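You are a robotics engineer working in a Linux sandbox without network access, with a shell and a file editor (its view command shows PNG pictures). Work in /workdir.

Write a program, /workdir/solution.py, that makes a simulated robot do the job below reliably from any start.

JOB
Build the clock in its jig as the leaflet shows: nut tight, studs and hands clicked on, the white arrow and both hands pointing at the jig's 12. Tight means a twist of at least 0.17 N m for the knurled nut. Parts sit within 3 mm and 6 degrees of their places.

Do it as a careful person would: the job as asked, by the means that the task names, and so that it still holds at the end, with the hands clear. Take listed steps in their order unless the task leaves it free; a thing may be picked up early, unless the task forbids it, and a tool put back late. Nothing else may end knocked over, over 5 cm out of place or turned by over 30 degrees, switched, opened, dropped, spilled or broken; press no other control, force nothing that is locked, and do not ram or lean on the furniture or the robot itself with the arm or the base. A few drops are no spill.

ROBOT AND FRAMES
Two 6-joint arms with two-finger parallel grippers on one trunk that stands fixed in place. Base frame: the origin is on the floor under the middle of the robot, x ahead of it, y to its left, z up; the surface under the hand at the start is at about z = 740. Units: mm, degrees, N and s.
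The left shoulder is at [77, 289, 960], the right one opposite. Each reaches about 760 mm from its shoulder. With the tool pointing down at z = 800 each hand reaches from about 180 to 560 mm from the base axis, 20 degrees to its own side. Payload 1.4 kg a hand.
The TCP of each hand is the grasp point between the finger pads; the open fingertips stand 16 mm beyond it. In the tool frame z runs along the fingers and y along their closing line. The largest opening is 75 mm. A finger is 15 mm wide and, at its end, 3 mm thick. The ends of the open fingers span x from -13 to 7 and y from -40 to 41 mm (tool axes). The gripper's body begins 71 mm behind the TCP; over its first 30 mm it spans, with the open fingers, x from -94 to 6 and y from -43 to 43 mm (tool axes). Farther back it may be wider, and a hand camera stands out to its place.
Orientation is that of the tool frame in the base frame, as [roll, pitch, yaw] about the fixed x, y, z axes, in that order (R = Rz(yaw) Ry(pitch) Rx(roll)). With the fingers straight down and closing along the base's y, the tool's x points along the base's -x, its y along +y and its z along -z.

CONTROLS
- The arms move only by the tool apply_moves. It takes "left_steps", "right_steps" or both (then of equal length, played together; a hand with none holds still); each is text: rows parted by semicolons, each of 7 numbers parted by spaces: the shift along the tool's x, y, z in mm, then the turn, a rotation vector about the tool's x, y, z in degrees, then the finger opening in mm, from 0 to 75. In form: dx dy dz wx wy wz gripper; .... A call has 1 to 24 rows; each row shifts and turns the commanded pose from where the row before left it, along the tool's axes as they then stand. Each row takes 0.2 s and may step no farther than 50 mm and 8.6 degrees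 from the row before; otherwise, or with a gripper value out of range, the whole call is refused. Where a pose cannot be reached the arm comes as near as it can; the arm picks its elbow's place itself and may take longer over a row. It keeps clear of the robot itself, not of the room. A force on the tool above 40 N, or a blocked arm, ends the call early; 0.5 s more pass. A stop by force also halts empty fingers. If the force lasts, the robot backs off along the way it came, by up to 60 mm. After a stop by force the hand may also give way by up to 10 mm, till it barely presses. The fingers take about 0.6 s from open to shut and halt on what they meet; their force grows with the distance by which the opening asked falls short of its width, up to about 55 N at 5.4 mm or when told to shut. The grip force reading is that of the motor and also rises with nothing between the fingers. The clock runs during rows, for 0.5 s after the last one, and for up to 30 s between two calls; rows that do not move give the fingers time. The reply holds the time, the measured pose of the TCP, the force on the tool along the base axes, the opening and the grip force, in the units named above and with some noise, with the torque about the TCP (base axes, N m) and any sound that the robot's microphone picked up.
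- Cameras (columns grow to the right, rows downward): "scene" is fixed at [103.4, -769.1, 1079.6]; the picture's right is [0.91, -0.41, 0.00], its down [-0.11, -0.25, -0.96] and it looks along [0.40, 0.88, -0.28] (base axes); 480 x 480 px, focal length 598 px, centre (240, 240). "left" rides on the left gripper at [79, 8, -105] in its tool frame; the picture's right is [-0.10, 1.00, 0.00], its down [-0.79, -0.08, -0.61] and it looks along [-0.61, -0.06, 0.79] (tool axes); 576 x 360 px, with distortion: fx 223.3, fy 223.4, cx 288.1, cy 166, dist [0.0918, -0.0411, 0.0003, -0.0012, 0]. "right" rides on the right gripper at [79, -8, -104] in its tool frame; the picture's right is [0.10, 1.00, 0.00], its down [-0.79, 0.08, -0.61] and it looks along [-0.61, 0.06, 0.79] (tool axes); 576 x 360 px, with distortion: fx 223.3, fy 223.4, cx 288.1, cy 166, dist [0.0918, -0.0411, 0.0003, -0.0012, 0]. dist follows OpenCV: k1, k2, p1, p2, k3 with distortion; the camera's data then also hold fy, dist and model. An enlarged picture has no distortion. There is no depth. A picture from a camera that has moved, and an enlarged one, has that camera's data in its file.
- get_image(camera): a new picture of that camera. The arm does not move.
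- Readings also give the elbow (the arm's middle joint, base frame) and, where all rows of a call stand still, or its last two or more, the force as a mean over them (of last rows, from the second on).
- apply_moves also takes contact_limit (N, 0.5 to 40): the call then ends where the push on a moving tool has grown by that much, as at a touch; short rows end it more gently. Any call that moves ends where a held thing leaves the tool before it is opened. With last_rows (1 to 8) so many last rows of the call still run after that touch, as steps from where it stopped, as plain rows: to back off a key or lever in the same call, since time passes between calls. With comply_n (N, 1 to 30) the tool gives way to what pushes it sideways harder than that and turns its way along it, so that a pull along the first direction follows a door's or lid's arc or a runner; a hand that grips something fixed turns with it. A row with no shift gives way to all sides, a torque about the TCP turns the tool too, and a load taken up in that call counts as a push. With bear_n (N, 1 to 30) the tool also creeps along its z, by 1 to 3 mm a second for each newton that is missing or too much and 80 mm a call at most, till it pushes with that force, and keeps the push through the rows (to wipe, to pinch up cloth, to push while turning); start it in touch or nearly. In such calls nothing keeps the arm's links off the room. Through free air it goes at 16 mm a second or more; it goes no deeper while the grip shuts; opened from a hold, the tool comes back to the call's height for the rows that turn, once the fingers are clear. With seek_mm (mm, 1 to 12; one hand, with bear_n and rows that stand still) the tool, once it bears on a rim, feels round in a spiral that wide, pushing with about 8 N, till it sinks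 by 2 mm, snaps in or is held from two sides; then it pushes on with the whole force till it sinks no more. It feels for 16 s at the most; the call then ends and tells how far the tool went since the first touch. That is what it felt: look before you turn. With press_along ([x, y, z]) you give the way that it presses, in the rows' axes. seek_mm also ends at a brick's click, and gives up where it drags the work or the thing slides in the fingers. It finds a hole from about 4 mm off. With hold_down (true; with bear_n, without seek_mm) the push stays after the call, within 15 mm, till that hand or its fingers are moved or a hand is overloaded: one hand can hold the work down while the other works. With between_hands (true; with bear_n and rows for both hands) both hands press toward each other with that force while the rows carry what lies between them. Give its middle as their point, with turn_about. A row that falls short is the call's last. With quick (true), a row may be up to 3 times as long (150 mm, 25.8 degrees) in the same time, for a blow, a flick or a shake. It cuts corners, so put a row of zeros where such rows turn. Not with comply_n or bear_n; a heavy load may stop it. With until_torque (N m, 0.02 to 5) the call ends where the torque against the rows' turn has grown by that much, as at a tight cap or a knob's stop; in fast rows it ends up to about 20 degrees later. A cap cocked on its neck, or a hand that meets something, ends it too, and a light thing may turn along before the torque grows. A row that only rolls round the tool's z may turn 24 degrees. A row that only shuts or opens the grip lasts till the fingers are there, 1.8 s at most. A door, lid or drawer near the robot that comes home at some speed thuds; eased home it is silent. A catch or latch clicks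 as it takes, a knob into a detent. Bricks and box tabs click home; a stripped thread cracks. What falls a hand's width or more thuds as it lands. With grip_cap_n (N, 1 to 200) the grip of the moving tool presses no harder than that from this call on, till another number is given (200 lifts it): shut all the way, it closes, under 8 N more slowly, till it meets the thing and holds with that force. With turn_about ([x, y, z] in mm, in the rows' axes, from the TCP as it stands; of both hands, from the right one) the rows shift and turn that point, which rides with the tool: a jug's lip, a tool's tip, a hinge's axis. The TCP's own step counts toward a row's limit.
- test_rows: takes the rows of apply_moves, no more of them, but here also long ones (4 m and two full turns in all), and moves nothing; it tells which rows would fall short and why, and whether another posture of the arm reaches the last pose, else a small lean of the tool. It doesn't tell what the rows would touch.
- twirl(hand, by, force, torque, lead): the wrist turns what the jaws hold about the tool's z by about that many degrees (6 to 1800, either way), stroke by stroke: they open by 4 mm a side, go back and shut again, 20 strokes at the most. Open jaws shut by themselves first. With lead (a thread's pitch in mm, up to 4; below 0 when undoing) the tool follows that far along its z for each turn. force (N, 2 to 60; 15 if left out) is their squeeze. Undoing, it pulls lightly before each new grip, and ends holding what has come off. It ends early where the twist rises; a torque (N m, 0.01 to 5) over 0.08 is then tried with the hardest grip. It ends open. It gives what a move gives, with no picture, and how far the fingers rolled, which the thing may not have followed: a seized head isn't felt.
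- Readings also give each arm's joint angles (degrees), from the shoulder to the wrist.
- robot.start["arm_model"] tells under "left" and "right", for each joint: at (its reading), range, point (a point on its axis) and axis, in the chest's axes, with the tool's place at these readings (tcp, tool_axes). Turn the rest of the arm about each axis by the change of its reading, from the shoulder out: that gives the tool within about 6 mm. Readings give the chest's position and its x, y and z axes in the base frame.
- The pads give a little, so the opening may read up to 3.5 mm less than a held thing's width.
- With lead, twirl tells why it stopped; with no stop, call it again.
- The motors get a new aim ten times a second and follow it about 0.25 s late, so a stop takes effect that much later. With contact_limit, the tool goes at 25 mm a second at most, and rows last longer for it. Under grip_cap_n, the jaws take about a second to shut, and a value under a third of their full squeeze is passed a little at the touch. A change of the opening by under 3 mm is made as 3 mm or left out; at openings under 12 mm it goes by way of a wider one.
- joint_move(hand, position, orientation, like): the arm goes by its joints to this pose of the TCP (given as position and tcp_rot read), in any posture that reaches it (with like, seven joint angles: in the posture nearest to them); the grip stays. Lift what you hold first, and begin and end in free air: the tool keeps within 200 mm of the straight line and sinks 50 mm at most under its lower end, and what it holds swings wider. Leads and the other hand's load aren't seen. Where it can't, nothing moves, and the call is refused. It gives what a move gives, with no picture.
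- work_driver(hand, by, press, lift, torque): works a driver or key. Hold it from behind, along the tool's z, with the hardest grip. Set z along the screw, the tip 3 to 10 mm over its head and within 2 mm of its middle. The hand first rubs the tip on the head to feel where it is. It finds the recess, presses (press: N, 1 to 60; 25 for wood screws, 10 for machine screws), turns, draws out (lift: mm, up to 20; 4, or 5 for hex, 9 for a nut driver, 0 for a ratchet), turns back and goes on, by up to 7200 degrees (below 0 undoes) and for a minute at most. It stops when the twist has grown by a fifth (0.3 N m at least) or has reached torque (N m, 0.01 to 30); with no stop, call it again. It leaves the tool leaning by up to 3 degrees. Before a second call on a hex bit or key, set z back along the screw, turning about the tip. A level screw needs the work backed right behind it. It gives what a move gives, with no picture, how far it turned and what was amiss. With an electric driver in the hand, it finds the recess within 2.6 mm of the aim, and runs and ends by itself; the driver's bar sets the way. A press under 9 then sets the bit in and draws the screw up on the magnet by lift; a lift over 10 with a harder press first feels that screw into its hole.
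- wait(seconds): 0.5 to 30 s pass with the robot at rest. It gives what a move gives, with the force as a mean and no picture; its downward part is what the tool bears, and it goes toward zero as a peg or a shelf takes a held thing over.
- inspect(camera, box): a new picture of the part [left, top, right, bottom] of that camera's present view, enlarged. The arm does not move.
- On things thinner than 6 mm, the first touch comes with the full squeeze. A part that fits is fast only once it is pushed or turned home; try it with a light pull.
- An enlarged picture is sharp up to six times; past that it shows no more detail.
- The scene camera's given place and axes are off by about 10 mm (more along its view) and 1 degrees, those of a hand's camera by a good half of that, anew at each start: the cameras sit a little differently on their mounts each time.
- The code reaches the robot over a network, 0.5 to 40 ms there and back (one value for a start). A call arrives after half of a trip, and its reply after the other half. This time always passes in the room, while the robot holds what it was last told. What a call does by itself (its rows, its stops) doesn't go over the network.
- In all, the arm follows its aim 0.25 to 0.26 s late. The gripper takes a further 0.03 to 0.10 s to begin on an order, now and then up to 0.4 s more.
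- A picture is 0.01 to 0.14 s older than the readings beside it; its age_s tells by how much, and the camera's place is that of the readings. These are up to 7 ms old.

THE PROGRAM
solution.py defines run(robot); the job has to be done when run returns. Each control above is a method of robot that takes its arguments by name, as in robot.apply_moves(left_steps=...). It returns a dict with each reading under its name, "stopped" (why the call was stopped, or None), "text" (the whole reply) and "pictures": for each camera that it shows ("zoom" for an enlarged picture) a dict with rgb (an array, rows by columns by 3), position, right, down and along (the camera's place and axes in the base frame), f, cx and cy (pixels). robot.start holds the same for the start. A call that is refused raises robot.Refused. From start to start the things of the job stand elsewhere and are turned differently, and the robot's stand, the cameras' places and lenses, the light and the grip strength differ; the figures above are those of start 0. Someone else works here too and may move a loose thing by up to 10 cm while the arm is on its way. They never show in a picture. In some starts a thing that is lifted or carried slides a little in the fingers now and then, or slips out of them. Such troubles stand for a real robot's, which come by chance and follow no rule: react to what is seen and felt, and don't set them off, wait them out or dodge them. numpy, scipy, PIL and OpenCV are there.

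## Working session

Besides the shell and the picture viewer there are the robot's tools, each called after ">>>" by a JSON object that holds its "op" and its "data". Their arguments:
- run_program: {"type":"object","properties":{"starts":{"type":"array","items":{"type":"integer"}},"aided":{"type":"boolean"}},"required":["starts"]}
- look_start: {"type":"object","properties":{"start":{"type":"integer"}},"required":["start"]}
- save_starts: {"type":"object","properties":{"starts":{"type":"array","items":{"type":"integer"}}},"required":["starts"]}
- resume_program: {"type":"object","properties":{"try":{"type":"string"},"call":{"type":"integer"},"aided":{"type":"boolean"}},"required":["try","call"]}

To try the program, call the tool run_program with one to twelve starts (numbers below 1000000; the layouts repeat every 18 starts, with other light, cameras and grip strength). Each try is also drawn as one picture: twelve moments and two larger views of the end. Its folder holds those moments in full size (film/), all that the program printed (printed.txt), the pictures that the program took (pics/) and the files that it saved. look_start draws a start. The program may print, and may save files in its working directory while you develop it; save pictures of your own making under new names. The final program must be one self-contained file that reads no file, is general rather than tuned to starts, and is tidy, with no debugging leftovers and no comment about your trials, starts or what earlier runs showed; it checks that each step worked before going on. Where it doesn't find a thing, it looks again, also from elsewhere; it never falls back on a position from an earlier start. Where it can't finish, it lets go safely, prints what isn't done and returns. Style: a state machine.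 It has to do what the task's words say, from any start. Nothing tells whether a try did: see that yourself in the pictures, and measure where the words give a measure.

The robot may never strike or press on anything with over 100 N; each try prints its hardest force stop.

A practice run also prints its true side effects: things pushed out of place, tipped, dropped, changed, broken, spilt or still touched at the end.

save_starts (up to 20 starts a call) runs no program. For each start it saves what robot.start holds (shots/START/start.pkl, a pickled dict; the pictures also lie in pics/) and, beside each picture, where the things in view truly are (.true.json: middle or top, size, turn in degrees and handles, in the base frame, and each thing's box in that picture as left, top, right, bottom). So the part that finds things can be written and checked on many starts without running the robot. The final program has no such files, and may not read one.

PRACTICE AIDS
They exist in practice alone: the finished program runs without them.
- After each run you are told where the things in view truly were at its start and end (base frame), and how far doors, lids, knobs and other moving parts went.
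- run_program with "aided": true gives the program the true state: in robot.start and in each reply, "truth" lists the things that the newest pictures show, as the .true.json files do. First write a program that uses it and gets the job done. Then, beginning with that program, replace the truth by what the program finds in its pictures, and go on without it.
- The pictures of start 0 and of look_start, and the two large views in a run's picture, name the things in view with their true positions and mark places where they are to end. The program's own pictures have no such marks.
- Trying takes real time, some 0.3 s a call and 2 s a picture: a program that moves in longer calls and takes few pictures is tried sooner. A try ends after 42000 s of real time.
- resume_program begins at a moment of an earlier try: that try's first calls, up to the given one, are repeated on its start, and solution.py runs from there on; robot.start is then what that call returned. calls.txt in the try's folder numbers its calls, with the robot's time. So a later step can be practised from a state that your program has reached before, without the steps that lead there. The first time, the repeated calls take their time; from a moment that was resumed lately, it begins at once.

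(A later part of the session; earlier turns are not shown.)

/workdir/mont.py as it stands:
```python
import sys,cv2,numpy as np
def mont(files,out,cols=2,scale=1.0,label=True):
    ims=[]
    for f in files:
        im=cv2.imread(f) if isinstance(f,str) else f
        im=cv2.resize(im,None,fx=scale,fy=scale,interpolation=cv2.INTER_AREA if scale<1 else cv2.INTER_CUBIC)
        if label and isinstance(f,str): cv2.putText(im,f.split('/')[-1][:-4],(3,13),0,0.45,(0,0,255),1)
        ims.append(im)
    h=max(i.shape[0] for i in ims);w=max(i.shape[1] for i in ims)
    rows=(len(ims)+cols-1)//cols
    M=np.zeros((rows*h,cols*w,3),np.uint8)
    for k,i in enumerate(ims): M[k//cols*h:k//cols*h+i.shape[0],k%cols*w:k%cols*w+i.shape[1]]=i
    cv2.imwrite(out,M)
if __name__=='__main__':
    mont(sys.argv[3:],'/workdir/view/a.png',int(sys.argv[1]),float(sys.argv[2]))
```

```bash
cd /workdir && ls && wc -l src/*.py && cat build.sh && cat last.sh
```

```text
__pycache__
build.sh
exp
last.sh
mont.py
old
pics
runs
shots
solution.py
src
start0
view
  239 src/arm.py
   51 src/calib.py
  206 src/cell.py
   65 src/dev.py
  227 src/face.py
  122 src/geo.py
  202 src/grip.py
  155 src/job.py
   54 src/kin.py
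   92 src/models.py
  139 src/parts.py
  144 src/plan.py
   96 src/solid.py
  209 src/vision.py
 2001 total
#!/bin/bash
# build.sh final | build.sh exp/file.py [checkpoint]
cd /workdir
for p in $(cat src/ORDER); do cat src/$p.py; done > solution.py
if [ "$1" != final ]; then cat src/dev.py >> solution.py; echo "RESUME='${2:+/workdir/$2}'" >> solution.py; cat exp/h.py $1 >> solution.py; fi
python3 -m py_compile solution.py && (python3 -m pyflakes solution.py 2>/dev/null; wc -l solution.py)
#!/bin/bash
cd /workdir; d=$(ls -d runs/*|tail -1); echo $d; sed -e 's/ lag .*//' -e 's/  */ /g' $d/log.txt | grep -vE "${1:-zzzz}"; tail -5 $d/printed.txt; [ -d $d/o ] && python3 mont.py 4 0.7 $(ls $d/o/* | tail -${2:-16})
```

```bash
cd /workdir && cat src/geo.py src/solid.py src/models.py
```

```text
"""Builds the poured clock in its jig with two soft arms and their hand cameras.

Lengths are in mm, angles in degrees, forces in N. A pose is a 4 x 4 matrix in the base frame.
"""
import collections
import dataclasses
import enum
import functools
import heapq
import itertools
import math

import cv2
import numpy as np
from scipy.spatial import ConvexHull
from scipy.spatial.transform import Rotation


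class Trouble(Exception):
    """A step did not work; the state machine looks again and retries it."""


# ---------------------------------------------------------------- geometry

UP = np.array([0.0, 0.0, 1.0])
SAME = np.eye(4)


def shift(x=0.0, y=0.0, z=0.0):
    pose = SAME.copy()
    pose[:3, 3] = x, y, z
    return pose


def _turn(angle, i, j):
    pose = SAME.copy()
    pose[i, i] = pose[j, j] = math.cos(math.radians(angle))
    pose[j, i] = math.sin(math.radians(angle))
    pose[i, j] = -pose[j, i]
    return pose


def rx(angle):
    return _turn(angle, 1, 2)


def ry(angle):
    return _turn(angle, 2, 0)


def rz(angle):
    return _turn(angle, 0, 1)


def inverse(pose):
    out = SAME.copy()
    out[:3, :3] = pose[:3, :3].T
    out[:3, 3] = -pose[:3, 3] @ pose[:3, :3]
    return out


def apply(pose, points):
    return np.asarray(points, float) @ pose[:3, :3].T + pose[:3, 3]


def from_step(step):
    """The pose that shifts by step[:3] and turns by the rotation vector step[3:]."""
    pose = shift(*step[:3])
    pose[:3, :3] = cv2.Rodrigues(np.radians(np.asarray(step[3:], float)))[0]
    return pose


def to_step(pose):
    return np.r_[pose[:3, 3], np.degrees(cv2.Rodrigues(pose[:3, :3])[0][:, 0])]


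def unit(vectors):
    vectors = np.asarray(vectors, float)
    return vectors / (np.linalg.norm(vectors, axis=-1, keepdims=True) + 1e-12)


def wrap(angle, period=360.0):
    return (angle + period / 2) % period - period / 2


def bearing(vector):
    return np.degrees(np.arctan2(vector[1], vector[0]))


def yaw_of(pose):
    return bearing(pose[:, 0])


def lean_of(pose):
    return np.degrees(np.arccos(np.clip(pose[2, 2], -1, 1)))


def at(pose):
    return pose[:3, 3].copy()


def apart(a, b):
    """Level distance between two points."""
    return np.hypot(a[0] - b[0], a[1] - b[1])


def raised(pose, height):
    return shift(z=height) @ pose


def level(pose, height):
    """The pose set upright at this height."""
    return shift(*at(pose)[:2], height) @ rz(yaw_of(pose))


def lowest(pose, points):
    return apply(pose, points)[:, 2].min()


def pointing(heading, tilt):
    """The tool's axes: fingers down, then swung by the tilt toward the heading; the camera behind."""
    return rz(heading) @ ry(180 - tilt)


# ---------------------------------------------------------------- shapes

def circle(radius, z, x=0.0, y=0.0, corners=40):
    angles = np.linspace(0, 2 * np.pi, corners, endpoint=False)
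    return np.c_[x + radius * np.cos(angles), y + radius * np.sin(angles), np.full(corners, z)]


def polygon(corners, z):
    return np.c_[np.array(corners, float), np.full(len(corners), z)]


class Solid:
    """A convex body through matching loops of corners, from the bottom up and all counter-clockwise."""

    def __init__(self, *loops, smooth=False):
        self.loops, self.smooth, self.corners = np.array(loops), smooth, np.vstack(loops)
        self.planes = np.unique(ConvexHull(self.corners).equations.round(6), axis=0)

    def edges(self):
        """Each edge as: its ends, the normals of its two faces, whether it shows only in outline."""
        loops, ahead = self.loops, np.roll(self.loops, -1, axis=1)
        sides = unit(np.cross(ahead[:-1] - loops[:-1], loops[1:] - loops[:-1]))
        for k, i in np.ndindex(loops.shape[:2]):
            below, above = [-UP, *sides[:, i], UP][k:k + 2]
            yield loops[k, i], ahead[k, i], below, above, 0 < k < len(sides)
            if k < len(sides):
                yield loops[k, i], loops[k + 1, i], above, sides[k, i - 1], self.smooth

    def hides(self, points, eye, skin=0.02):
        start = points @ self.planes[:, :3].T + self.planes[:, 3] + skin
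        slope = (eye - points) @ self.planes[:, :3].T
        cut = -start / np.where(slope == 0, 1e-9, slope)
        enters = np.where(slope < 0, cut, 0).max(axis=1)
        return enters < np.where(slope >= 0, cut, 1).min(axis=1)

    def distance(self, points):
        """A lower bound of each point's distance; below zero inside."""
        return (points @ self.planes[:, :3].T + self.planes[:, 3]).max(axis=1)


def cylinder(radius, foot, top, x=0.0, y=0.0, corners=40):
    return Solid(circle(radius, foot, x, y, corners), circle(radius, top, x, y, corners), smooth=True)


def prism(corners, foot, top):
    return Solid(polygon(corners, foot), polygon(corners, top))


def oblong(x0, x1, y0, y1):
    (x0, x1), (y0, y1) = sorted((x0, x1)), sorted((y0, y1))
    return [(x0, y0), (x1, y0), (x1, y1), (x0, y1)]


def block(x0, x1, y0, y1, foot, top):
    return prism(oblong(x0, x1, y0, y1), foot, top)


class Shape:
    """Solids and marks on them (the loops of holes and print), sampled along their edges."""

    def __init__(self, solids, marks=(), spacing=1.0):
        self.solids = solids
        self.corners = np.vstack([solid.corners for solid in solids] + list(marks))
        self.middle = (self.corners.min(axis=0) + self.corners.max(axis=0)) / 2
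        self.radius = np.linalg.norm(self.corners - self.middle, axis=1).max()
        edges = [edge for solid in solids for edge in solid.edges()]
        for loop in marks:
            edges += [(a, b, UP, -UP, False) for a, b in zip(loop, np.roll(loop, -1, axis=0))]
        samples = []
        for a, b, first, second, smooth in edges:
            count = max(1, round(np.linalg.norm(b - a) / spacing))
            samples += [[*(a + (b - a) * (i + 0.5) / count), *unit(b - a), *first, *second, smooth]
                        for i in range(count)]
        self.samples = np.array(samples)
        cloud = np.vstack([self.corners, self.samples[:, :3]])
        self.cloud = cloud[np.unique(np.round(cloud / 3), axis=0, return_index=True)[1]]

    def outline(self, eye):
        """The edge points that show from the eye, and their directions."""
        points, along, first, second, smooth = np.split(self.samples, [3, 6, 9, 12], axis=1)
        faces = [(normal * (eye - points)).sum(axis=1) > 0 for normal in (first, second)]
        shows = (faces[0] != faces[1]) | (faces[0] & (smooth[:, 0] == 0))
        points, along = points[shows], along[shows]
        shows = ~self.hides(points, eye)
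        return points[shows], along[shows]

    def hides(self, points, eye):
        hidden = np.zeros(len(points), bool)
        for solid in self.solids:
            hidden |= solid.hides(points, eye)
        return hidden

    def distance(self, points):
        return np.min([solid.distance(points) for solid in self.solids], axis=0)


# ---------------------------------------------------------------- the things of the job
# Each shape stands on z = 0; its x axis points at its 12, where it has one.

TABLE = 740.0
BOTH = (1, -1)

BOARD_TOP, RACK_TOP = 9.0, 17.0
RACK_HOLES = [shift(x, y, RACK_TOP) for x in (-44, 0, 44) for y in (-66, -22, 22, 66)]
TRAY = Shape(
    [block(-72, 228, -161.7, 98, 0, BOARD_TOP), block(-60, 60, -84, 84, BOARD_TOP, RACK_TOP)]
    + [block(x - 20, x + 20, -128, -116, BOARD_TOP, RACK_TOP) for x in (-27, 38)]
    + [block(x - half, x + half, y - 11.5, y + 11.5, BOARD_TOP, RACK_TOP)
       for x, y, half in ((104, -77, 11), (104, -129.5, 11), (138.3, -77, 3.5), (143.6, -129.5, 3.5))],
    [apply(hole, circle(2.9, 0, corners=12)) for hole in RACK_HOLES], spacing=5)

PLATE_TOP, NEST_TOP, POST_TOP = 22.0, 30.5, 42.0
JIG = Shape(
    [block(-110, 130, -100, 100, 0, PLATE_TOP), block(107.5, 129.5, -14, 14, PLATE_TOP, 48),
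     block(-37, -29, -37, 37, PLATE_TOP, NEST_TOP)]
    + [block(29, 37, 11.5 * b, 37 * b, PLATE_TOP, NEST_TOP) for b in BOTH]
    + [block(16.5 * a, 29 * a, 29 * b, 37 * b, PLATE_TOP, NEST_TOP) for a in BOTH for b in BOTH]
    + [cylinder(9, PLATE_TOP, POST_TOP, 60 * a, 60 * b, 20) for a in BOTH for b in BOTH],
    spacing=4)

STAND_TOP, FACE_TOP = 39.0, 6.0
STAND = Shape([block(-150, 150, -130, 130, 0, BOARD_TOP)]
              + [block(-60, 60, 44 * b, 56 * b, BOARD_TOP, STAND_TOP) for b in BOTH], spacing=6)
FACE_HOLES = [rz(-30 * hour) @ shift(84, 0, FACE_TOP) for hour in range(12)]
ARROW = polygon([(55, -9), (73.5, 0), (55, 9)], FACE_TOP)
FACE = Shape(
    [cylinder(100, 0, FACE_TOP, corners=96)],
    [ARROW, circle(4.35, FACE_TOP, corners=20), circle(7, FACE_TOP, corners=24)]
    + [apply(hole, circle(r, 0, corners=12)) for hole in FACE_HOLES for r in (2.75, 4.3)], spacing=4)

LEAFLET = Shape(
    [Solid(polygon(oblong(0, 150, -210, 210), 0), polygon(oblong(146, 150, -210, 210), 263))],
    [apply(shift(-0.5) @ ry(29), [(0, y, z) for y, z in oblong(*panel)])
     for panel in ((-101, 0, 10, 274), (101, 202, 10, 274), (-202, 202, 98, 186))], spacing=10)

CASE_TOP, THREAD_TOP, PIPE_TOP, PIN_TOP = 16.0, 39.0, 47.7, 56.0
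SHAFT = [cylinder(4, CASE_TOP, THREAD_TOP), cylinder(2.75, THREAD_TOP, PIPE_TOP, corners=24),
         cylinder(1.55, PIPE_TOP, PIN_TOP, corners=16)]
LETTERING = polygon(oblong(-21, -13, -21, 21), CASE_TOP)
MOVEMENT = Shape([block(-27.6, 27.6, -27.6, 27.6, 0.4, CASE_TOP - 0.4), block(28, 44, -8.5, 8.5, 1, 2)] + SHAFT)


def ring(radius, bore, height, *more):
    return Shape([cylinder(radius, 0, height, corners=48), *more], [circle(bore, height, corners=32)], 0.8)


def stud(*profile):
    head = Solid(*(circle(radius, z) for radius, z in profile), smooth=True)
    return Shape([head, cylinder(2.4, 0.3 - PEG, 0, corners=20)], spacing=0.8)


def clock_hand(bore, length, waist):
    blade = [(5, -4), (0.6 * length, -waist), (length, 0), (0.6 * length, waist), (5, 4)]
    return ring(7.5, bore, 8, prism(blade, 0, 2.5))


PEG = 5.4
GASKET, WASHER, NUT = ring(14, 4.35, 4), ring(12, 4.3, 2), ring(10.7, 4.3, 10)
QUARTER_STUD = stud((7.95, 0), (7.92, 8.9), (7.6, 9.7), (7.1, 10))
HOUR_STUD = stud((6, 0), (5.97, 9), (5.75, 9.7))
HOUR_HAND, MINUTE_HAND = clock_hand(2.95, 50, 6.5), clock_hand(1.8, 72.5, 4.5)

PLATFORM = Shape([block(-150, 160, -440, 440, 800, 860)])

# A finger's sections in the tool frame: z, least x, and the inner and outer side from its pad.
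FINGER = [(16, -4, 0, 2.9), (4.6, -13.7, 0, 4.9), (-11.5, -29.5, 0.9, 7.7), (-32, -58, 0.5, 16.2),
          (-46, -95, 1, 27), (-71, -95, 1, 30)]
HOUSING = [block(-94, 6, -43, 43, -101, -71), cylinder(34, -200, -101, -44, corners=12),
           block(72, 110, -26, 26, -132, -98)]
WRIST = Shape([block(-90, 30, -30, 30, 43, 105), block(-32, 32, -45, 45, -32, 43)], spacing=15)
TIP = np.array([(7, 0, 16), (-4, 0, 16)], float)
OPEN = 75.0
OPEN_FINGERS = Shape([], [np.array([(7, side * (OPEN / 2 + outer), z) for z, _, _, outer in FINGER[3::-1]]
                                   + [(7, side * OPEN / 2, 16)]
                                   + [(x, side * (OPEN / 2 + inner), z) for z, x, inner, _ in FINGER[:4]])
                          for side in BOTH])


@functools.lru_cache(maxsize=None)
def gripper(gap):
    solids = []
    for side in BOTH:
        loops = [polygon(oblong(x, 7, side * (gap / 2 + inner), side * (gap / 2 + outer)), z)
                 for z, x, inner, outer in FINGER]
        solids += [Solid(lower, upper) for upper, lower in zip(loops, loops[1:])]
    return Shape(solids + HOUSING, spacing=8)
```

```bash
cd /workdir && cat src/vision.py src/arm.py src/calib.py
```

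```text
# ---------------------------------------------------------------- pictures

def camera_pose(picture):
    pose = shift(*picture['position'])
    axes = np.c_[picture['right'], picture['down'], picture['along']]
    pose[:3, :3] = Rotation.from_matrix(axes).as_matrix()
    return pose


class View:
    """An enlarged picture of a hand camera, with the place that it was taken from."""

    BINS = 8

    def __init__(self, arm, picture):
        self.arm, self.joints = arm, arm.joints
        self.eye, self.tool = arm.camera(), arm.pose()
        self.focal, self.centre = picture['f'], np.array([picture['cx'], picture['cy']]) - 0.5
        lab = cv2.cvtColor(picture['rgb'].astype(np.float32) / 255, cv2.COLOR_RGB2Lab)
        self.lab = cv2.GaussianBlur(lab, (0, 0), 0.9)
        self.size = np.array(lab.shape[1::-1])
        steps = self.lab[::4, 2::4] - self.lab[::4, :-2:4]
        self.grain = 1.0 + 1.5 * np.median(np.linalg.norm(steps, axis=2))
        self.clear = np.pad(np.ones(self.size[::-1] - 6, np.uint8), 3)
        self.screens = []       # solids, each with its pose, that may stand in front of what is sought

    def cover(self, shape, pose, margin):
        """Marks the pixels that this shape hides."""
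        for solid in shape.solids:
            corners = apply(pose, solid.corners)
            if self.depth(corners).min() > 15:
                cv2.fillConvexPoly(self.clear, self.hull(corners), 0)
                cv2.polylines(self.clear, [self.hull(corners)], True, 0, 2 * round(margin) + 1)

    def hull(self, points):
        return cv2.convexHull(self.project(points).round().astype(np.int32))

    def tint(self, points):
        """The middling colour between these points."""
        inside = cv2.fillConvexPoly(np.zeros_like(self.clear), self.hull(points), 1) & self.clear
        return np.median(self.lab[inside > 0], axis=0) if inside.any() else np.zeros(3)

    def depth(self, points):
        return (points - at(self.eye)) @ self.eye[:3, 2]

    def scale(self, point):
        """Pixels for each mm at this point."""
        return self.focal / max(self.depth(point), 10)

    def project(self, points):
        local = (points - at(self.eye)) @ self.eye[:3, :3]
        return local[..., :2] / np.maximum(local[..., 2:], 1) * self.focal + self.centre

    def ground(self, pixels, height):
        """Where the rays of these pixels meet the level plane at this height."""
        flat = (np.asarray(pixels, float) - self.centre) / self.focal
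        rays = flat @ self.eye[:3, :2].T + self.eye[:3, 2]
        return at(self.eye) + rays * (height - self.eye[2, 3]) / np.minimum(rays[..., 2:], -1e-3)

    def index(self, pixels):
        whole = np.clip(np.round(pixels), 0, self.size - 1).astype(int)
        return whole[..., 1], whole[..., 0]

    def shows(self, points):
        return self.clear[self.index(self.project(points))] > 0

    def contour(self, points, along):
        """The pixels of these edge points, the edges' normals in the picture, and their pixels for each mm."""
        pixels = self.project(points)
        runs = self.project(points + along) - pixels
        lengths = np.hypot(runs[..., 0], runs[..., 1]) + 1e-9
        return pixels, runs[..., ::-1] * [1, -1] / lengths[..., None], lengths

    def outline(self, shape, pose):
        points, along = shape.outline(apply(inverse(pose), at(self.eye)))
        points, along = apply(pose, points), along @ pose[:3, :3].T
        for solid, place in self.screens:
            shows = ~solid.hides(apply(inverse(place), points), apply(inverse(place), at(self.eye)), 0.6)
            points, along = points[shows], along[shows]
        return points, along

    def nearest_edges(self, pixels, normals, reach):
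        """How far along each normal the likeliest edge lies, and how plain it is (0 to 1)."""
        offsets = np.arange(-round(reach) - 1, round(reach) + 1.1, 0.5)
        spots = (pixels[:, None] + offsets[:, None] * normals[:, None]).astype(np.float32)
        colours = cv2.remap(self.lab, spots[..., 0], spots[..., 1], cv2.INTER_CUBIC,
                            borderMode=cv2.BORDER_REPLICATE)
        slope = np.linalg.norm(colours[:, 2:] - colours[:, :-2], axis=2)
        before, here, after, offsets = slope[:, :-2], slope[:, 1:-1], slope[:, 2:], offsets[2:-2]
        peaks = (here >= before) & (here > after) & (self.clear[self.index(spots[:, 2:-2])] > 0)
        merit = peaks * here / (here + 2 * self.grain) * np.exp(-(offsets / reach) ** 2)
        best = np.arange(len(pixels)), merit.argmax(axis=1)
        before, here, after = before[best], here[best], after[best]
        fine = 0.25 * np.clip((before - after) / (before - 2 * here + after - 1e-9), -1, 1)
        return offsets[best[1]] + fine, peaks[best] * here ** 2 / (here ** 2 + self.grain ** 2)

    def edge_maps(self, slack):
        """For each direction of the normal: how plain an edge lies within slack pixels."""
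        dx, dy = (cv2.Sobel(self.lab, -1, *order, scale=1 / 8) for order in ((1, 0), (0, 1)))
        xx, xy, yy = (np.einsum('ijk,ijk->ij', a, b) for a, b in ((dx, dx), (dx, dy), (dy, dy)))
        power = xx + yy + 1e-6
        plain = self.clear * power / (power + np.float32(1.5 * self.grain) ** 2)
        width = 2 * round(slack) + 1
        maps = []
        for angle in np.arange(self.BINS, dtype=np.float32) * np.pi / self.BINS:
            c, s = np.cos(angle), np.sin(angle)
            share = (c * c * xx + 2 * c * s * xy + s * s * yy) / power
            spread = cv2.dilate(plain * np.maximum(4 * share - 3, 0), np.ones((width, width)))
            maps.append(cv2.blur(spread, (width, width)))
        return np.where(self.clear > 0, maps, 0.3)

    def blobs(self, colour, radius):
        """The pixels of spots of about this radius that are nearer to the colour than their ground."""
        shrink = 6 / radius
        like = -np.linalg.norm((self.lab - np.float32(colour)) * np.float32([0.8, 1.3, 1.3]), axis=2)
        like = cv2.resize(like, None, fx=shrink, fy=shrink, interpolation=cv2.INTER_AREA)
        odd = cv2.morphologyEx(like, cv2.MORPH_TOPHAT, cv2.getStructuringElement(cv2.MORPH_ELLIPSE, (19, 19)))
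        odd = cv2.GaussianBlur(cv2.morphologyEx(odd, cv2.MORPH_OPEN, np.ones((3, 3))), (0, 0), 3)
        peaks = (odd >= cv2.dilate(odd, np.ones((9, 9)))) & (odd > 3.5)
        pixels = (np.argwhere(peaks)[np.argsort(-odd[peaks]), ::-1] + 0.5) / shrink
        return pixels[self.clear[self.index(pixels)] > 0]

    def facing(self, pose, mark, period, screen=None):
        """Turns the pose by whole periods till the mark lies on white print; also tells how clearly."""
        middle = mark.mean(axis=0)
        edge = np.vstack(np.linspace(mark, np.roll(mark, 1, axis=0), 20)) - middle
        inside = middle + np.vstack([share * edge for share in (0.25, 0.5, 0.75)])
        poses, contrasts = [pose @ rz(yaw) for yaw in range(0, 360, period)], []
        for turned in poses:
            light, ground = (self.lab[self.index(self.project(apply(turned, spots)))][:, 0]
                             for spots in (inside, middle + edge + 4 * unit(edge)))
            shows = self.shows(apply(turned, inside))
            if screen:
                shows &= ~screen.hides(inside, apply(inverse(turned), at(self.eye)))
            contrasts.append(np.percentile(light[shows], 75) - np.median(ground) if shows.mean() > 0.3 else 0)
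        return poses[np.argmax(contrasts)], np.ptp(np.sort(contrasts)[-2:])


# score: how much of the outline lies on edges; weakest: the same for its worst sides; evidence: the
# length of outline that speaks for the pose, less that against it; seen: how much is in the picture.
Match = collections.namedtuple('Match', 'pose score weakest evidence seen information')


def scan(view, shape, guesses, radius, step, keep, slide):
    """Slides each guessed pose over a disc; returns the few that lie best on the picture's edges."""
    line = np.arange(-round(radius / step), round(radius / step) + 1) * step
    shifts = np.array([(x, y) for x in line for y in line if np.hypot(x, y) <= radius + step / 2])
    shifts = shifts @ slide[:3, :2].T
    maps = view.edge_maps(0.6 * step * view.scale(at(guesses[0])))
    found = []
    for pose in guesses:
        points, along = view.outline(shape, pose)
        if not len(points):
            continue
        some = np.linspace(0, len(points) - 1, min(len(points), 45 + round(shape.radius / 3))).astype(int)
        pixels, normals, _ = view.contour(points[some] + shifts[:, None], along[some])
        bins = np.round(np.arctan2(normals[..., 1], normals[..., 0]) * view.BINS / np.pi).astype(int)
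        scores = maps[(bins % view.BINS, *view.index(pixels))].mean(axis=1)
        for _ in range(keep):
            best = scores.argmax()
            found.append((scores[best], shift(*shifts[best]) @ pose))
            scores = scores * (np.linalg.norm(shifts - shifts[best], axis=1) > 2.5 * step)
    return [pose for _, pose in sorted(found, key=lambda entry: -entry[0])[:keep]]


def fit(view, shape, guess, spread, reaches=(10, 7, 5, 3, 2, 2), axes=SAME):
    """Draws the shape's outline onto the edges in the view.

    spread: how far the guess may be off, as shifts along and turns about the given axes.
    """
    frame = shift(*at(guess) - at(axes)) @ axes
    seat, step, prior = inverse(frame) @ guess, np.zeros(6), np.diag(1 / np.square(spread))
    outline, along = view.outline(shape, guess)
    whole = len(shape.outline(apply(inverse(guess), at(view.eye)))[0]) if view.screens else len(outline)
    coarse = max(1, view.scale(at(guess)) / 5)
    for reach in coarse * np.array(reaches):
        pose = frame @ from_step(step) @ seat
        moved = pose @ inverse(guess)
        shown = view.shows(apply(moved, outline))
        if not shown.any():
            return Match(pose, 0, 0, 0, 0, np.zeros((6, 6)))
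        points = apply(moved, outline[shown])
        pixels, normals, lengths = view.contour(points, along[shown] @ moved[:3, :3].T)
        offsets, plain = view.nearest_edges(pixels, normals, reach)
        inward = -((pixels - view.centre) * normals).sum(axis=1)
        rates = np.c_[view.focal * normals, inward] @ view.eye[:3, :3].T / view.depth(points)[:, None]
        turns = np.radians(np.cross(points - at(pose), rates))
        rates = np.c_[rates @ frame[:3, :3], turns @ frame[:3, :3]]
        weights = plain / (1 + (2.5 * offsets / reach) ** 2) ** 2 / (reach / coarse) ** 2
        information = rates.T @ (rates * weights[:, None])
        step += np.linalg.solve(information + prior, rates.T @ (offsets * weights) - prior @ step)
    lengths = lengths / view.scale(at(guess))
    support = lengths * plain * np.exp(-(offsets / (1.5 * coarse)) ** 2)
    sides = (bearing((pixels - pixels.mean(axis=0)).T) % 360 // 45).astype(int) % 8
    shares = (np.bincount(sides, support, 8) + 0.25) / (np.bincount(sides, lengths, 8) + 0.5)
    return Match(frame @ from_step(step) @ seat, support.sum() / (lengths.sum() + 3), np.sort(shares)[:3].mean(),
                 support.sum() - 0.3 * lengths.sum(), shown.sum() / whole, information)


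def best_of(matches):
    return max(matches, key=lambda match: match.score * min(1.0, 0.4 + match.seen))


def locate(view, shape, guesses, radius, spread, keep=3, slide=SAME, axes=SAME):
    """The best fit of the shape within that radius of any guess, in the x-y plane of slide."""
    starts = scan(view, shape, guesses, radius, max(0.7, radius / 22, shape.radius / 45), keep, slide)
    return best_of(fit(view, shape, start, spread, axes=axes) for start in starts + guesses[:1])


# ---------------------------------------------------------------- arms

JOINT_RANGE = np.array([[-140, -80, 30, -86, -86, -116], [140, 112, 170, 86, 86, 116]], float)
STIFFNESS = np.radians([80, 80, 80, 15, 10, 10])            # N m for each degree off the aim
FRICTION = np.array([0.3, 1.1, 0.8, 0.75, 0.5, 0.5])        # degrees by which a joint trails its aim
DITHER = np.array([0.9, 2.4, 2.2, 2.6, 2.0, 1.8])           # a swing that frees each joint
FLEX = np.array([0, 0.04, 0.08, 0.3, 0.6, 0])               # degrees of sag for each N m
PLAY = np.array([0, 0, 0, 0.12, 0.07, 0])
STRIDE = np.array([6, 6, 6, 6, 6, 7.5])                     # degrees in a row, on the way
TUCKED = np.array([12, 92, 70, 0])                          # the middle joints of an arm that is drawn in
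TOOL = shift(44, 0, 166.3)
# How far a reading may be off: joint offsets, the camera's mount, the shift and lean of the foot.
ERROR_SPREAD = np.array([1, 1, 1, 3, 3, 3, 5, 5, 5, 0.6, 0.6, 0.6, 8, 8, 8, 0.6, 1])


def links(joints):
    """The frames of the six joints and of the tool, from the arm's foot."""
    a, b, c, d, e, f = joints
    steps = [rz(a), shift(20) @ ry(b), shift(z=264) @ ry(c), shift(-60, 0, 245) @ ry(d),
             shift(z=74) @ rx(e), rz(f), TOOL]
    return np.array(list(itertools.accumulate(steps, np.matmul)))


def joint_axes(frames):
    return frames[range(6), :3, [2, 1, 1, 1, 0, 2]]


def joints_for(tools, least_elbow=15):
    """The joints that bring the tool to each of these poses, or as near as the stretched arm gets."""
    x, y, z = np.moveaxis(tools[..., :3, 3] - tools[..., :3, :3] @ at(TOOL), -1, 0)
    swing = np.arctan2(y, x)
    first, second, third = np.moveaxis(tools[..., :3, :3], (-2, -1), (0, 1))
    out, across = np.cos(swing) * first + np.sin(swing) * second, np.cos(swing) * second - np.sin(swing) * first
    pitch = np.arctan2(out[2], third[2]) % (2 * np.pi)
    flange = np.cos(pitch) * out - np.sin(pitch) * third
    ahead, above = np.hypot(x, y) - 20 - 74 * np.sin(pitch), z - 74 * np.cos(pitch)
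    upper, fore, crook = 264, np.hypot(60, 245), np.arctan2(60, 245)
    bend = np.arccos(np.clip((ahead ** 2 + above ** 2 - upper ** 2 - fore ** 2) / (2 * upper * fore), -1, 1))
    bend = np.maximum(bend, np.radians(least_elbow) - crook)
    shoulder = np.arctan2(ahead, above) - np.arctan2(fore * np.sin(bend), upper + fore * np.cos(bend))
    return np.degrees(np.stack([swing, shoulder, bend + crook, pitch - shoulder - bend - crook,
                                -np.arcsin(np.clip(across[2], -1, 1)), np.arctan2(-flange[1], flange[0])], axis=-1))


def sag(joints):
    """How far the arm's own weight bends each joint beyond its motor."""
    frames = links(joints)
    places = frames[:, :3, 3]
    masses = np.array([0, 1.4, 1.0, 0.45, 1.1, 0])[:, None]
    middles = (places[:-1] + places[1:]) / 2
    middles[3:5] = places[3:5] + [[50], [70]] * frames[3:5, :3, 2]
    beyond = np.cumsum(np.c_[masses * middles, masses][::-1], axis=0)[::-1]
    levers, axes = beyond[:, :3] - beyond[:, 3:] * places[:6], joint_axes(frames)
    torques = 9.81e-3 * (levers[:, 0] * axes[:, 1] - levers[:, 1] * axes[:, 0])
    return FLEX * torques + PLAY * np.tanh(torques / 0.05)


def room(joints):
    """Degrees left to the nearest end of a joint."""
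    return np.minimum(joints - JOINT_RANGE[0], JOINT_RANGE[1] - joints).min(axis=-1)


class Arm:
    """One arm: its readings, the aim of its motors, and the errors found in its readings."""

    def __init__(self, robot, side):
        self.robot, self.side = robot, side
        self.outward = 1 if side == 'left' else -1
        self.foot = shift(60, 300 * self.outward, 960)
        self.errors, self.load, self.snapped = np.zeros(len(ERROR_SPREAD)), None, False
        self.take(robot.start)
        self.aim, self.opening, self.bias, self.gain = self.joints, OPEN, np.zeros(6), 0.7
        self.lens = robot.start['pictures'][side]
        self.mount = inverse(self.as_read(self.joints)) @ camera_pose(self.lens)

    def take(self, reply):
        pose = shift(*reply[self.side + '_position'])
        pose[:3, :3] = Rotation.from_euler('xyz', reply[self.side + '_tcp_rot'], degrees=True).as_matrix()
        self.joints = joints_for(inverse(self.foot) @ pose)
        self.gap = reply[self.side + '_finger_gap']
        self.force = np.array(reply.get(self.side + '_mean force', reply[self.side + '_wrist_force']))
        self.torque = np.array(reply[self.side + '_wrist_torque'])
        self.text = reply.get('text', '')
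        self.snapped |= 'snap' in self.text

    def as_read(self, joints):
        return self.foot @ links(joints)[-1]

    def true_foot(self):
        return self.foot @ from_step([*self.errors[12:], 0])

    def true_mount(self):
        return self.mount @ from_step(self.errors[6:12])

    def pose(self, joints=None):
        """Where the tool truly is at these readings."""
        joints = self.joints if joints is None else joints
        return self.true_foot() @ links(joints + self.errors[:6] + sag(joints))[-1]

    def camera(self, joints=None):
        return self.pose(joints) @ self.true_mount()

    def solve_roughly(self, poses):
        elbow = JOINT_RANGE[0, 2] + self.errors[2] - 1
        return joints_for(inverse(self.true_foot()) @ poses, elbow) - self.errors[:6]

    def solve(self, pose):
        """The readings at which the tool truly has this pose."""
        joints = self.solve_roughly(pose)
        return joints - sag(joints)

    def look(self, point=None, width=None, masked=True):
        """A picture of about that many mm round the point; without a point, the whole view."""
        size = np.array(self.lens['rgb'].shape[1::-1], float)
        middle = half = size / 2
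        if point is not None:
            local = apply(inverse(self.camera()), point)
            flat = local[:2] / max(local[2], 10)
            square = min(flat @ flat, 1.5)
            flat *= 1 + self.lens['dist'][0] * square + self.lens['dist'][1] * square ** 2
            half = size / 2 * np.clip(self.lens['f'] * width / max(local[2], 10) / size[1], 1 / 6, 1)
            middle = np.clip(self.lens['f'] * flat + [self.lens['cx'], self.lens['cy']], half, size - half)
        box = [round(float(edge)) for edge in (*(middle - half), *(middle + half))]
        picture = self.robot.inspect(camera=self.side, box=box)['pictures']['zoom']
        self.joints = joints_for(inverse(self.foot) @ camera_pose(picture) @ inverse(self.mount))
        view = View(self, picture)
        if masked:
            view.cover(gripper(round(self.gap)), view.tool, 2 + view.focal / 300)
        return view

    def rows(self, path):
        """The rows that take the aim through these joints."""
        rows, start = [], self.aim
        for end in path:
            for count in itertools.count(1 + int(np.abs(end - start).max() / 8)):
                poses = [self.as_read(joints) for joints in np.linspace(start, end, count + 1)]
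                steps = np.array([to_step(inverse(a) @ b) for a, b in zip(poses, poses[1:])])
                if (np.linalg.norm(steps.reshape(-1, 2, 3), axis=2) < [40, 8]).all():
                    break
            rows += [' '.join(f'{value:.4f}' for value in (*step, self.opening)) for step in steps]
            start = end
        return rows

    def send(self, path, **options):
        path = np.clip(path, JOINT_RANGE[0] - 1.5, JOINT_RANGE[1] + 1.5)
        rows = self.rows(path)
        for first in range(0, len(rows), 24):
            steps = {self.side + '_steps': '; '.join(rows[first:first + 24])}
            reply = self.robot.apply_moves(**steps, **options)
            self.take(reply)
            if reply['stopped'] or 'out of reach' in self.text:
                self.anchor()
                raise Trouble(f"the {self.side} arm was stopped: {reply['stopped'] or 'out of reach'}")
        self.aim = np.array(path[-1])

    def anchor(self):
        """Sets the aim of the motors to where the arm is, so that it is known again."""
        self.aim = self.joints
        pose = self.as_read(self.aim)
        angles = Rotation.from_matrix(pose[:3, :3]).as_euler('xyz', degrees=True)
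        try:
            self.take(self.robot.joint_move(hand=self.side, position=at(pose).tolist(), orientation=angles.tolist()))
        except self.robot.Refused:
            pass

    def jacobian(self, joints):
        """The shift of the fingertips for each degree of each joint."""
        frames = links(joints + self.errors[:6])
        return np.radians(np.cross(joint_axes(frames), apply(frames[-1], [0, 0, 16]) - frames[:6, :3, 3]))

    def lean(self, joints, force):
        """How far the aim must lie beyond the joints for the fingertips to push with this force."""
        return np.degrees(self.jacobian(joints)) @ force / 1000 / STIFFNESS

    def swing(self, joints):
        """A swing of all joints beyond their friction that hardly moves the fingertips."""
        signs = np.array([(1, *rest) for rest in itertools.product(BOTH, repeat=5)])
        shifts = signs * (DITHER - FRICTION) @ self.jacobian(joints)
        return DITHER * signs[np.linalg.norm(shifts, axis=1).argmin()]

    def set_opening(self, opening, **options):
        self.opening = float(np.clip(opening, 0, OPEN))
        self.send([self.aim] * 3, **options)

    def way(self, pose, floor, tuck):
        """A path to the pose that keeps the gripper above the floor and draws the arm in by a share."""
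        goal = self.solve(pose)
        path = []
        for share in np.linspace(0, 1, 2 + int(np.abs((goal - self.aim) / STRIDE).max() + 6 * tuck)):
            joints = self.aim + share * (goal - self.aim)
            joints[1:5] += tuck * np.sin(np.pi * share) * (TUCKED - joints[1:5])
            between = self.pose(joints)
            short = floor - lowest(between, gripper(OPEN).corners)
            path.append(self.solve(raised(between, short)) if short > 0 else joints)
        return path + [goal]

    def travel(self, path):
        self.send(path + path[-1:])
        self.anchor()
        self.bias, self.gain = np.zeros(6), 0.7

    def glide(self, pose, step=10):
        """Goes along a straight line, by that many mm a row."""
        start = self.pose(self.aim - self.bias)
        whole = to_step(inverse(start) @ pose)
        shares = np.linspace(0, 1, 2 + int(np.linalg.norm(whole) / step))[1:]
        self.send([self.solve(start @ from_step(share * whole)) + self.bias for share in shares])

    def learn(self, pose):
        """Takes a share of this miss into the bias; the share shrinks as the misses average out."""
        self.bias = self.bias + self.gain * np.clip(self.solve(pose) - self.joints, -2.5, 2.5)
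        self.gain = max(0.3, self.gain / (1 + self.gain))

    def settle(self, pose, force=(0, 0, 0), swings=9):
        """Goes straight to a near pose in fading swings, which leave each joint amid its friction."""
        start, goal = self.aim, self.solve(pose) + self.bias
        swing = self.swing(goal)
        goal = goal + self.lean(goal, force)
        lead = int(np.linalg.norm(to_step(inverse(self.as_read(start)) @ self.as_read(goal))) / 6)
        self.send([start + (goal - start) * min(1, (i + lead + 1) / (lead + 1))
                   + swing * (-1) ** i * min(1, 1 - i / swings) for i in range(-lead, swings + 1)])

    def reach(self, pose, level=1.0, upright=1.5, tries=4):
        """Settles at the pose till the readings agree with it within these distances."""
        for _ in range(tries):
            self.settle(pose)
            self.learn(pose)
            miss = apply(self.pose(), TIP[0]) - apply(pose, TIP[0])
            if np.hypot(*miss[:2]) < level and abs(miss[2]) < upright:
                break

    def stir(self, pose, down, side, turns=3):
        """Pushes down at the pose while a fading push goes round and round it."""
        goal = self.solve(pose) + self.bias
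        swing, count = self.swing(goal), 7 * turns
        self.send([goal + self.lean(goal, apply(rz(360 / 7 * i), [side * (1 - (i / count) ** 2), 0, -down]))
                   + 0.6 * swing * (-1) ** i * (i < count) for i in range(count + 1)])


# ---------------------------------------------------------------- calibration

Sighting = collections.namedtuple('Sighting', 'arm joints landmark seen weight')


class Calibration:
    """Finds the errors of both arms, and the places of the landmarks, from pictures of them."""

    def __init__(self, arms):
        self.arms, self.sightings = arms, []

    def add(self, view, landmark, match):
        """A sighting of a landmark, or else of the fingers."""
        lever = np.eye(6)
        lever[:3, 3:] = np.radians(np.cross(np.eye(3), at(match.pose) - at(view.eye))).T
        wobble = np.diag(np.square([0.3] * 3 + [0.1] * 3)) * (1 if landmark else 0.01)
        doubt = np.linalg.inv(match.information + 1e-4 * np.eye(6)) + lever @ wobble @ lever.T
        weight = np.linalg.cholesky(np.linalg.inv(doubt)).T @ np.kron(np.eye(2), match.pose[:3, :3])
        self.sightings.append(Sighting(view.arm, view.joints, landmark, inverse(view.eye) @ match.pose, weight))
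        self.solve()

    def misfit(self, sighting):
        arm = sighting.arm
        place = inverse(arm.pose(sighting.joints)) @ sighting.landmark.pose if sighting.landmark else SAME
        return sighting.weight @ to_step(inverse(arm.true_mount() @ sighting.seen) @ place)

    def solve(self):
        places = {s.landmark: s.landmark.pose for s in self.sightings if s.landmark}
        split = len(self.arms) * len(ERROR_SPREAD)

        def residuals(values):
            for arm, errors in zip(self.arms, np.split(values[:split], len(self.arms))):
                arm.errors = errors.copy()
            for landmark, (x, y, yaw) in zip(places, values[split:].reshape(-1, 3)):
                landmark.pose = places[landmark] @ shift(x, y) @ rz(yaw)
            return np.concatenate([arm.errors / ERROR_SPREAD for arm in self.arms]
                                  + [self.misfit(sighting) for sighting in self.sightings])

        values = np.concatenate([arm.errors for arm in self.arms] + [np.zeros(3 * len(places))])
        now = residuals(values)
        rates = np.array([residuals(values + step) - now for step in 0.01 * np.eye(len(values))]).T / 0.01
        trust = np.ones(len(now))
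        for _ in range(8):
            values = values - np.linalg.lstsq(rates * trust[:, None], now * trust, rcond=None)[0]
            now = residuals(values)
            trust[split:] = np.repeat((1 + np.square(now[split:]).reshape(-1, 6).sum(axis=1) / 30) ** -0.5, 6)

    def agreeing(self, arm):
        return sum(s.arm is arm and np.linalg.norm(self.misfit(s)) < 9 for s in self.sightings)
```

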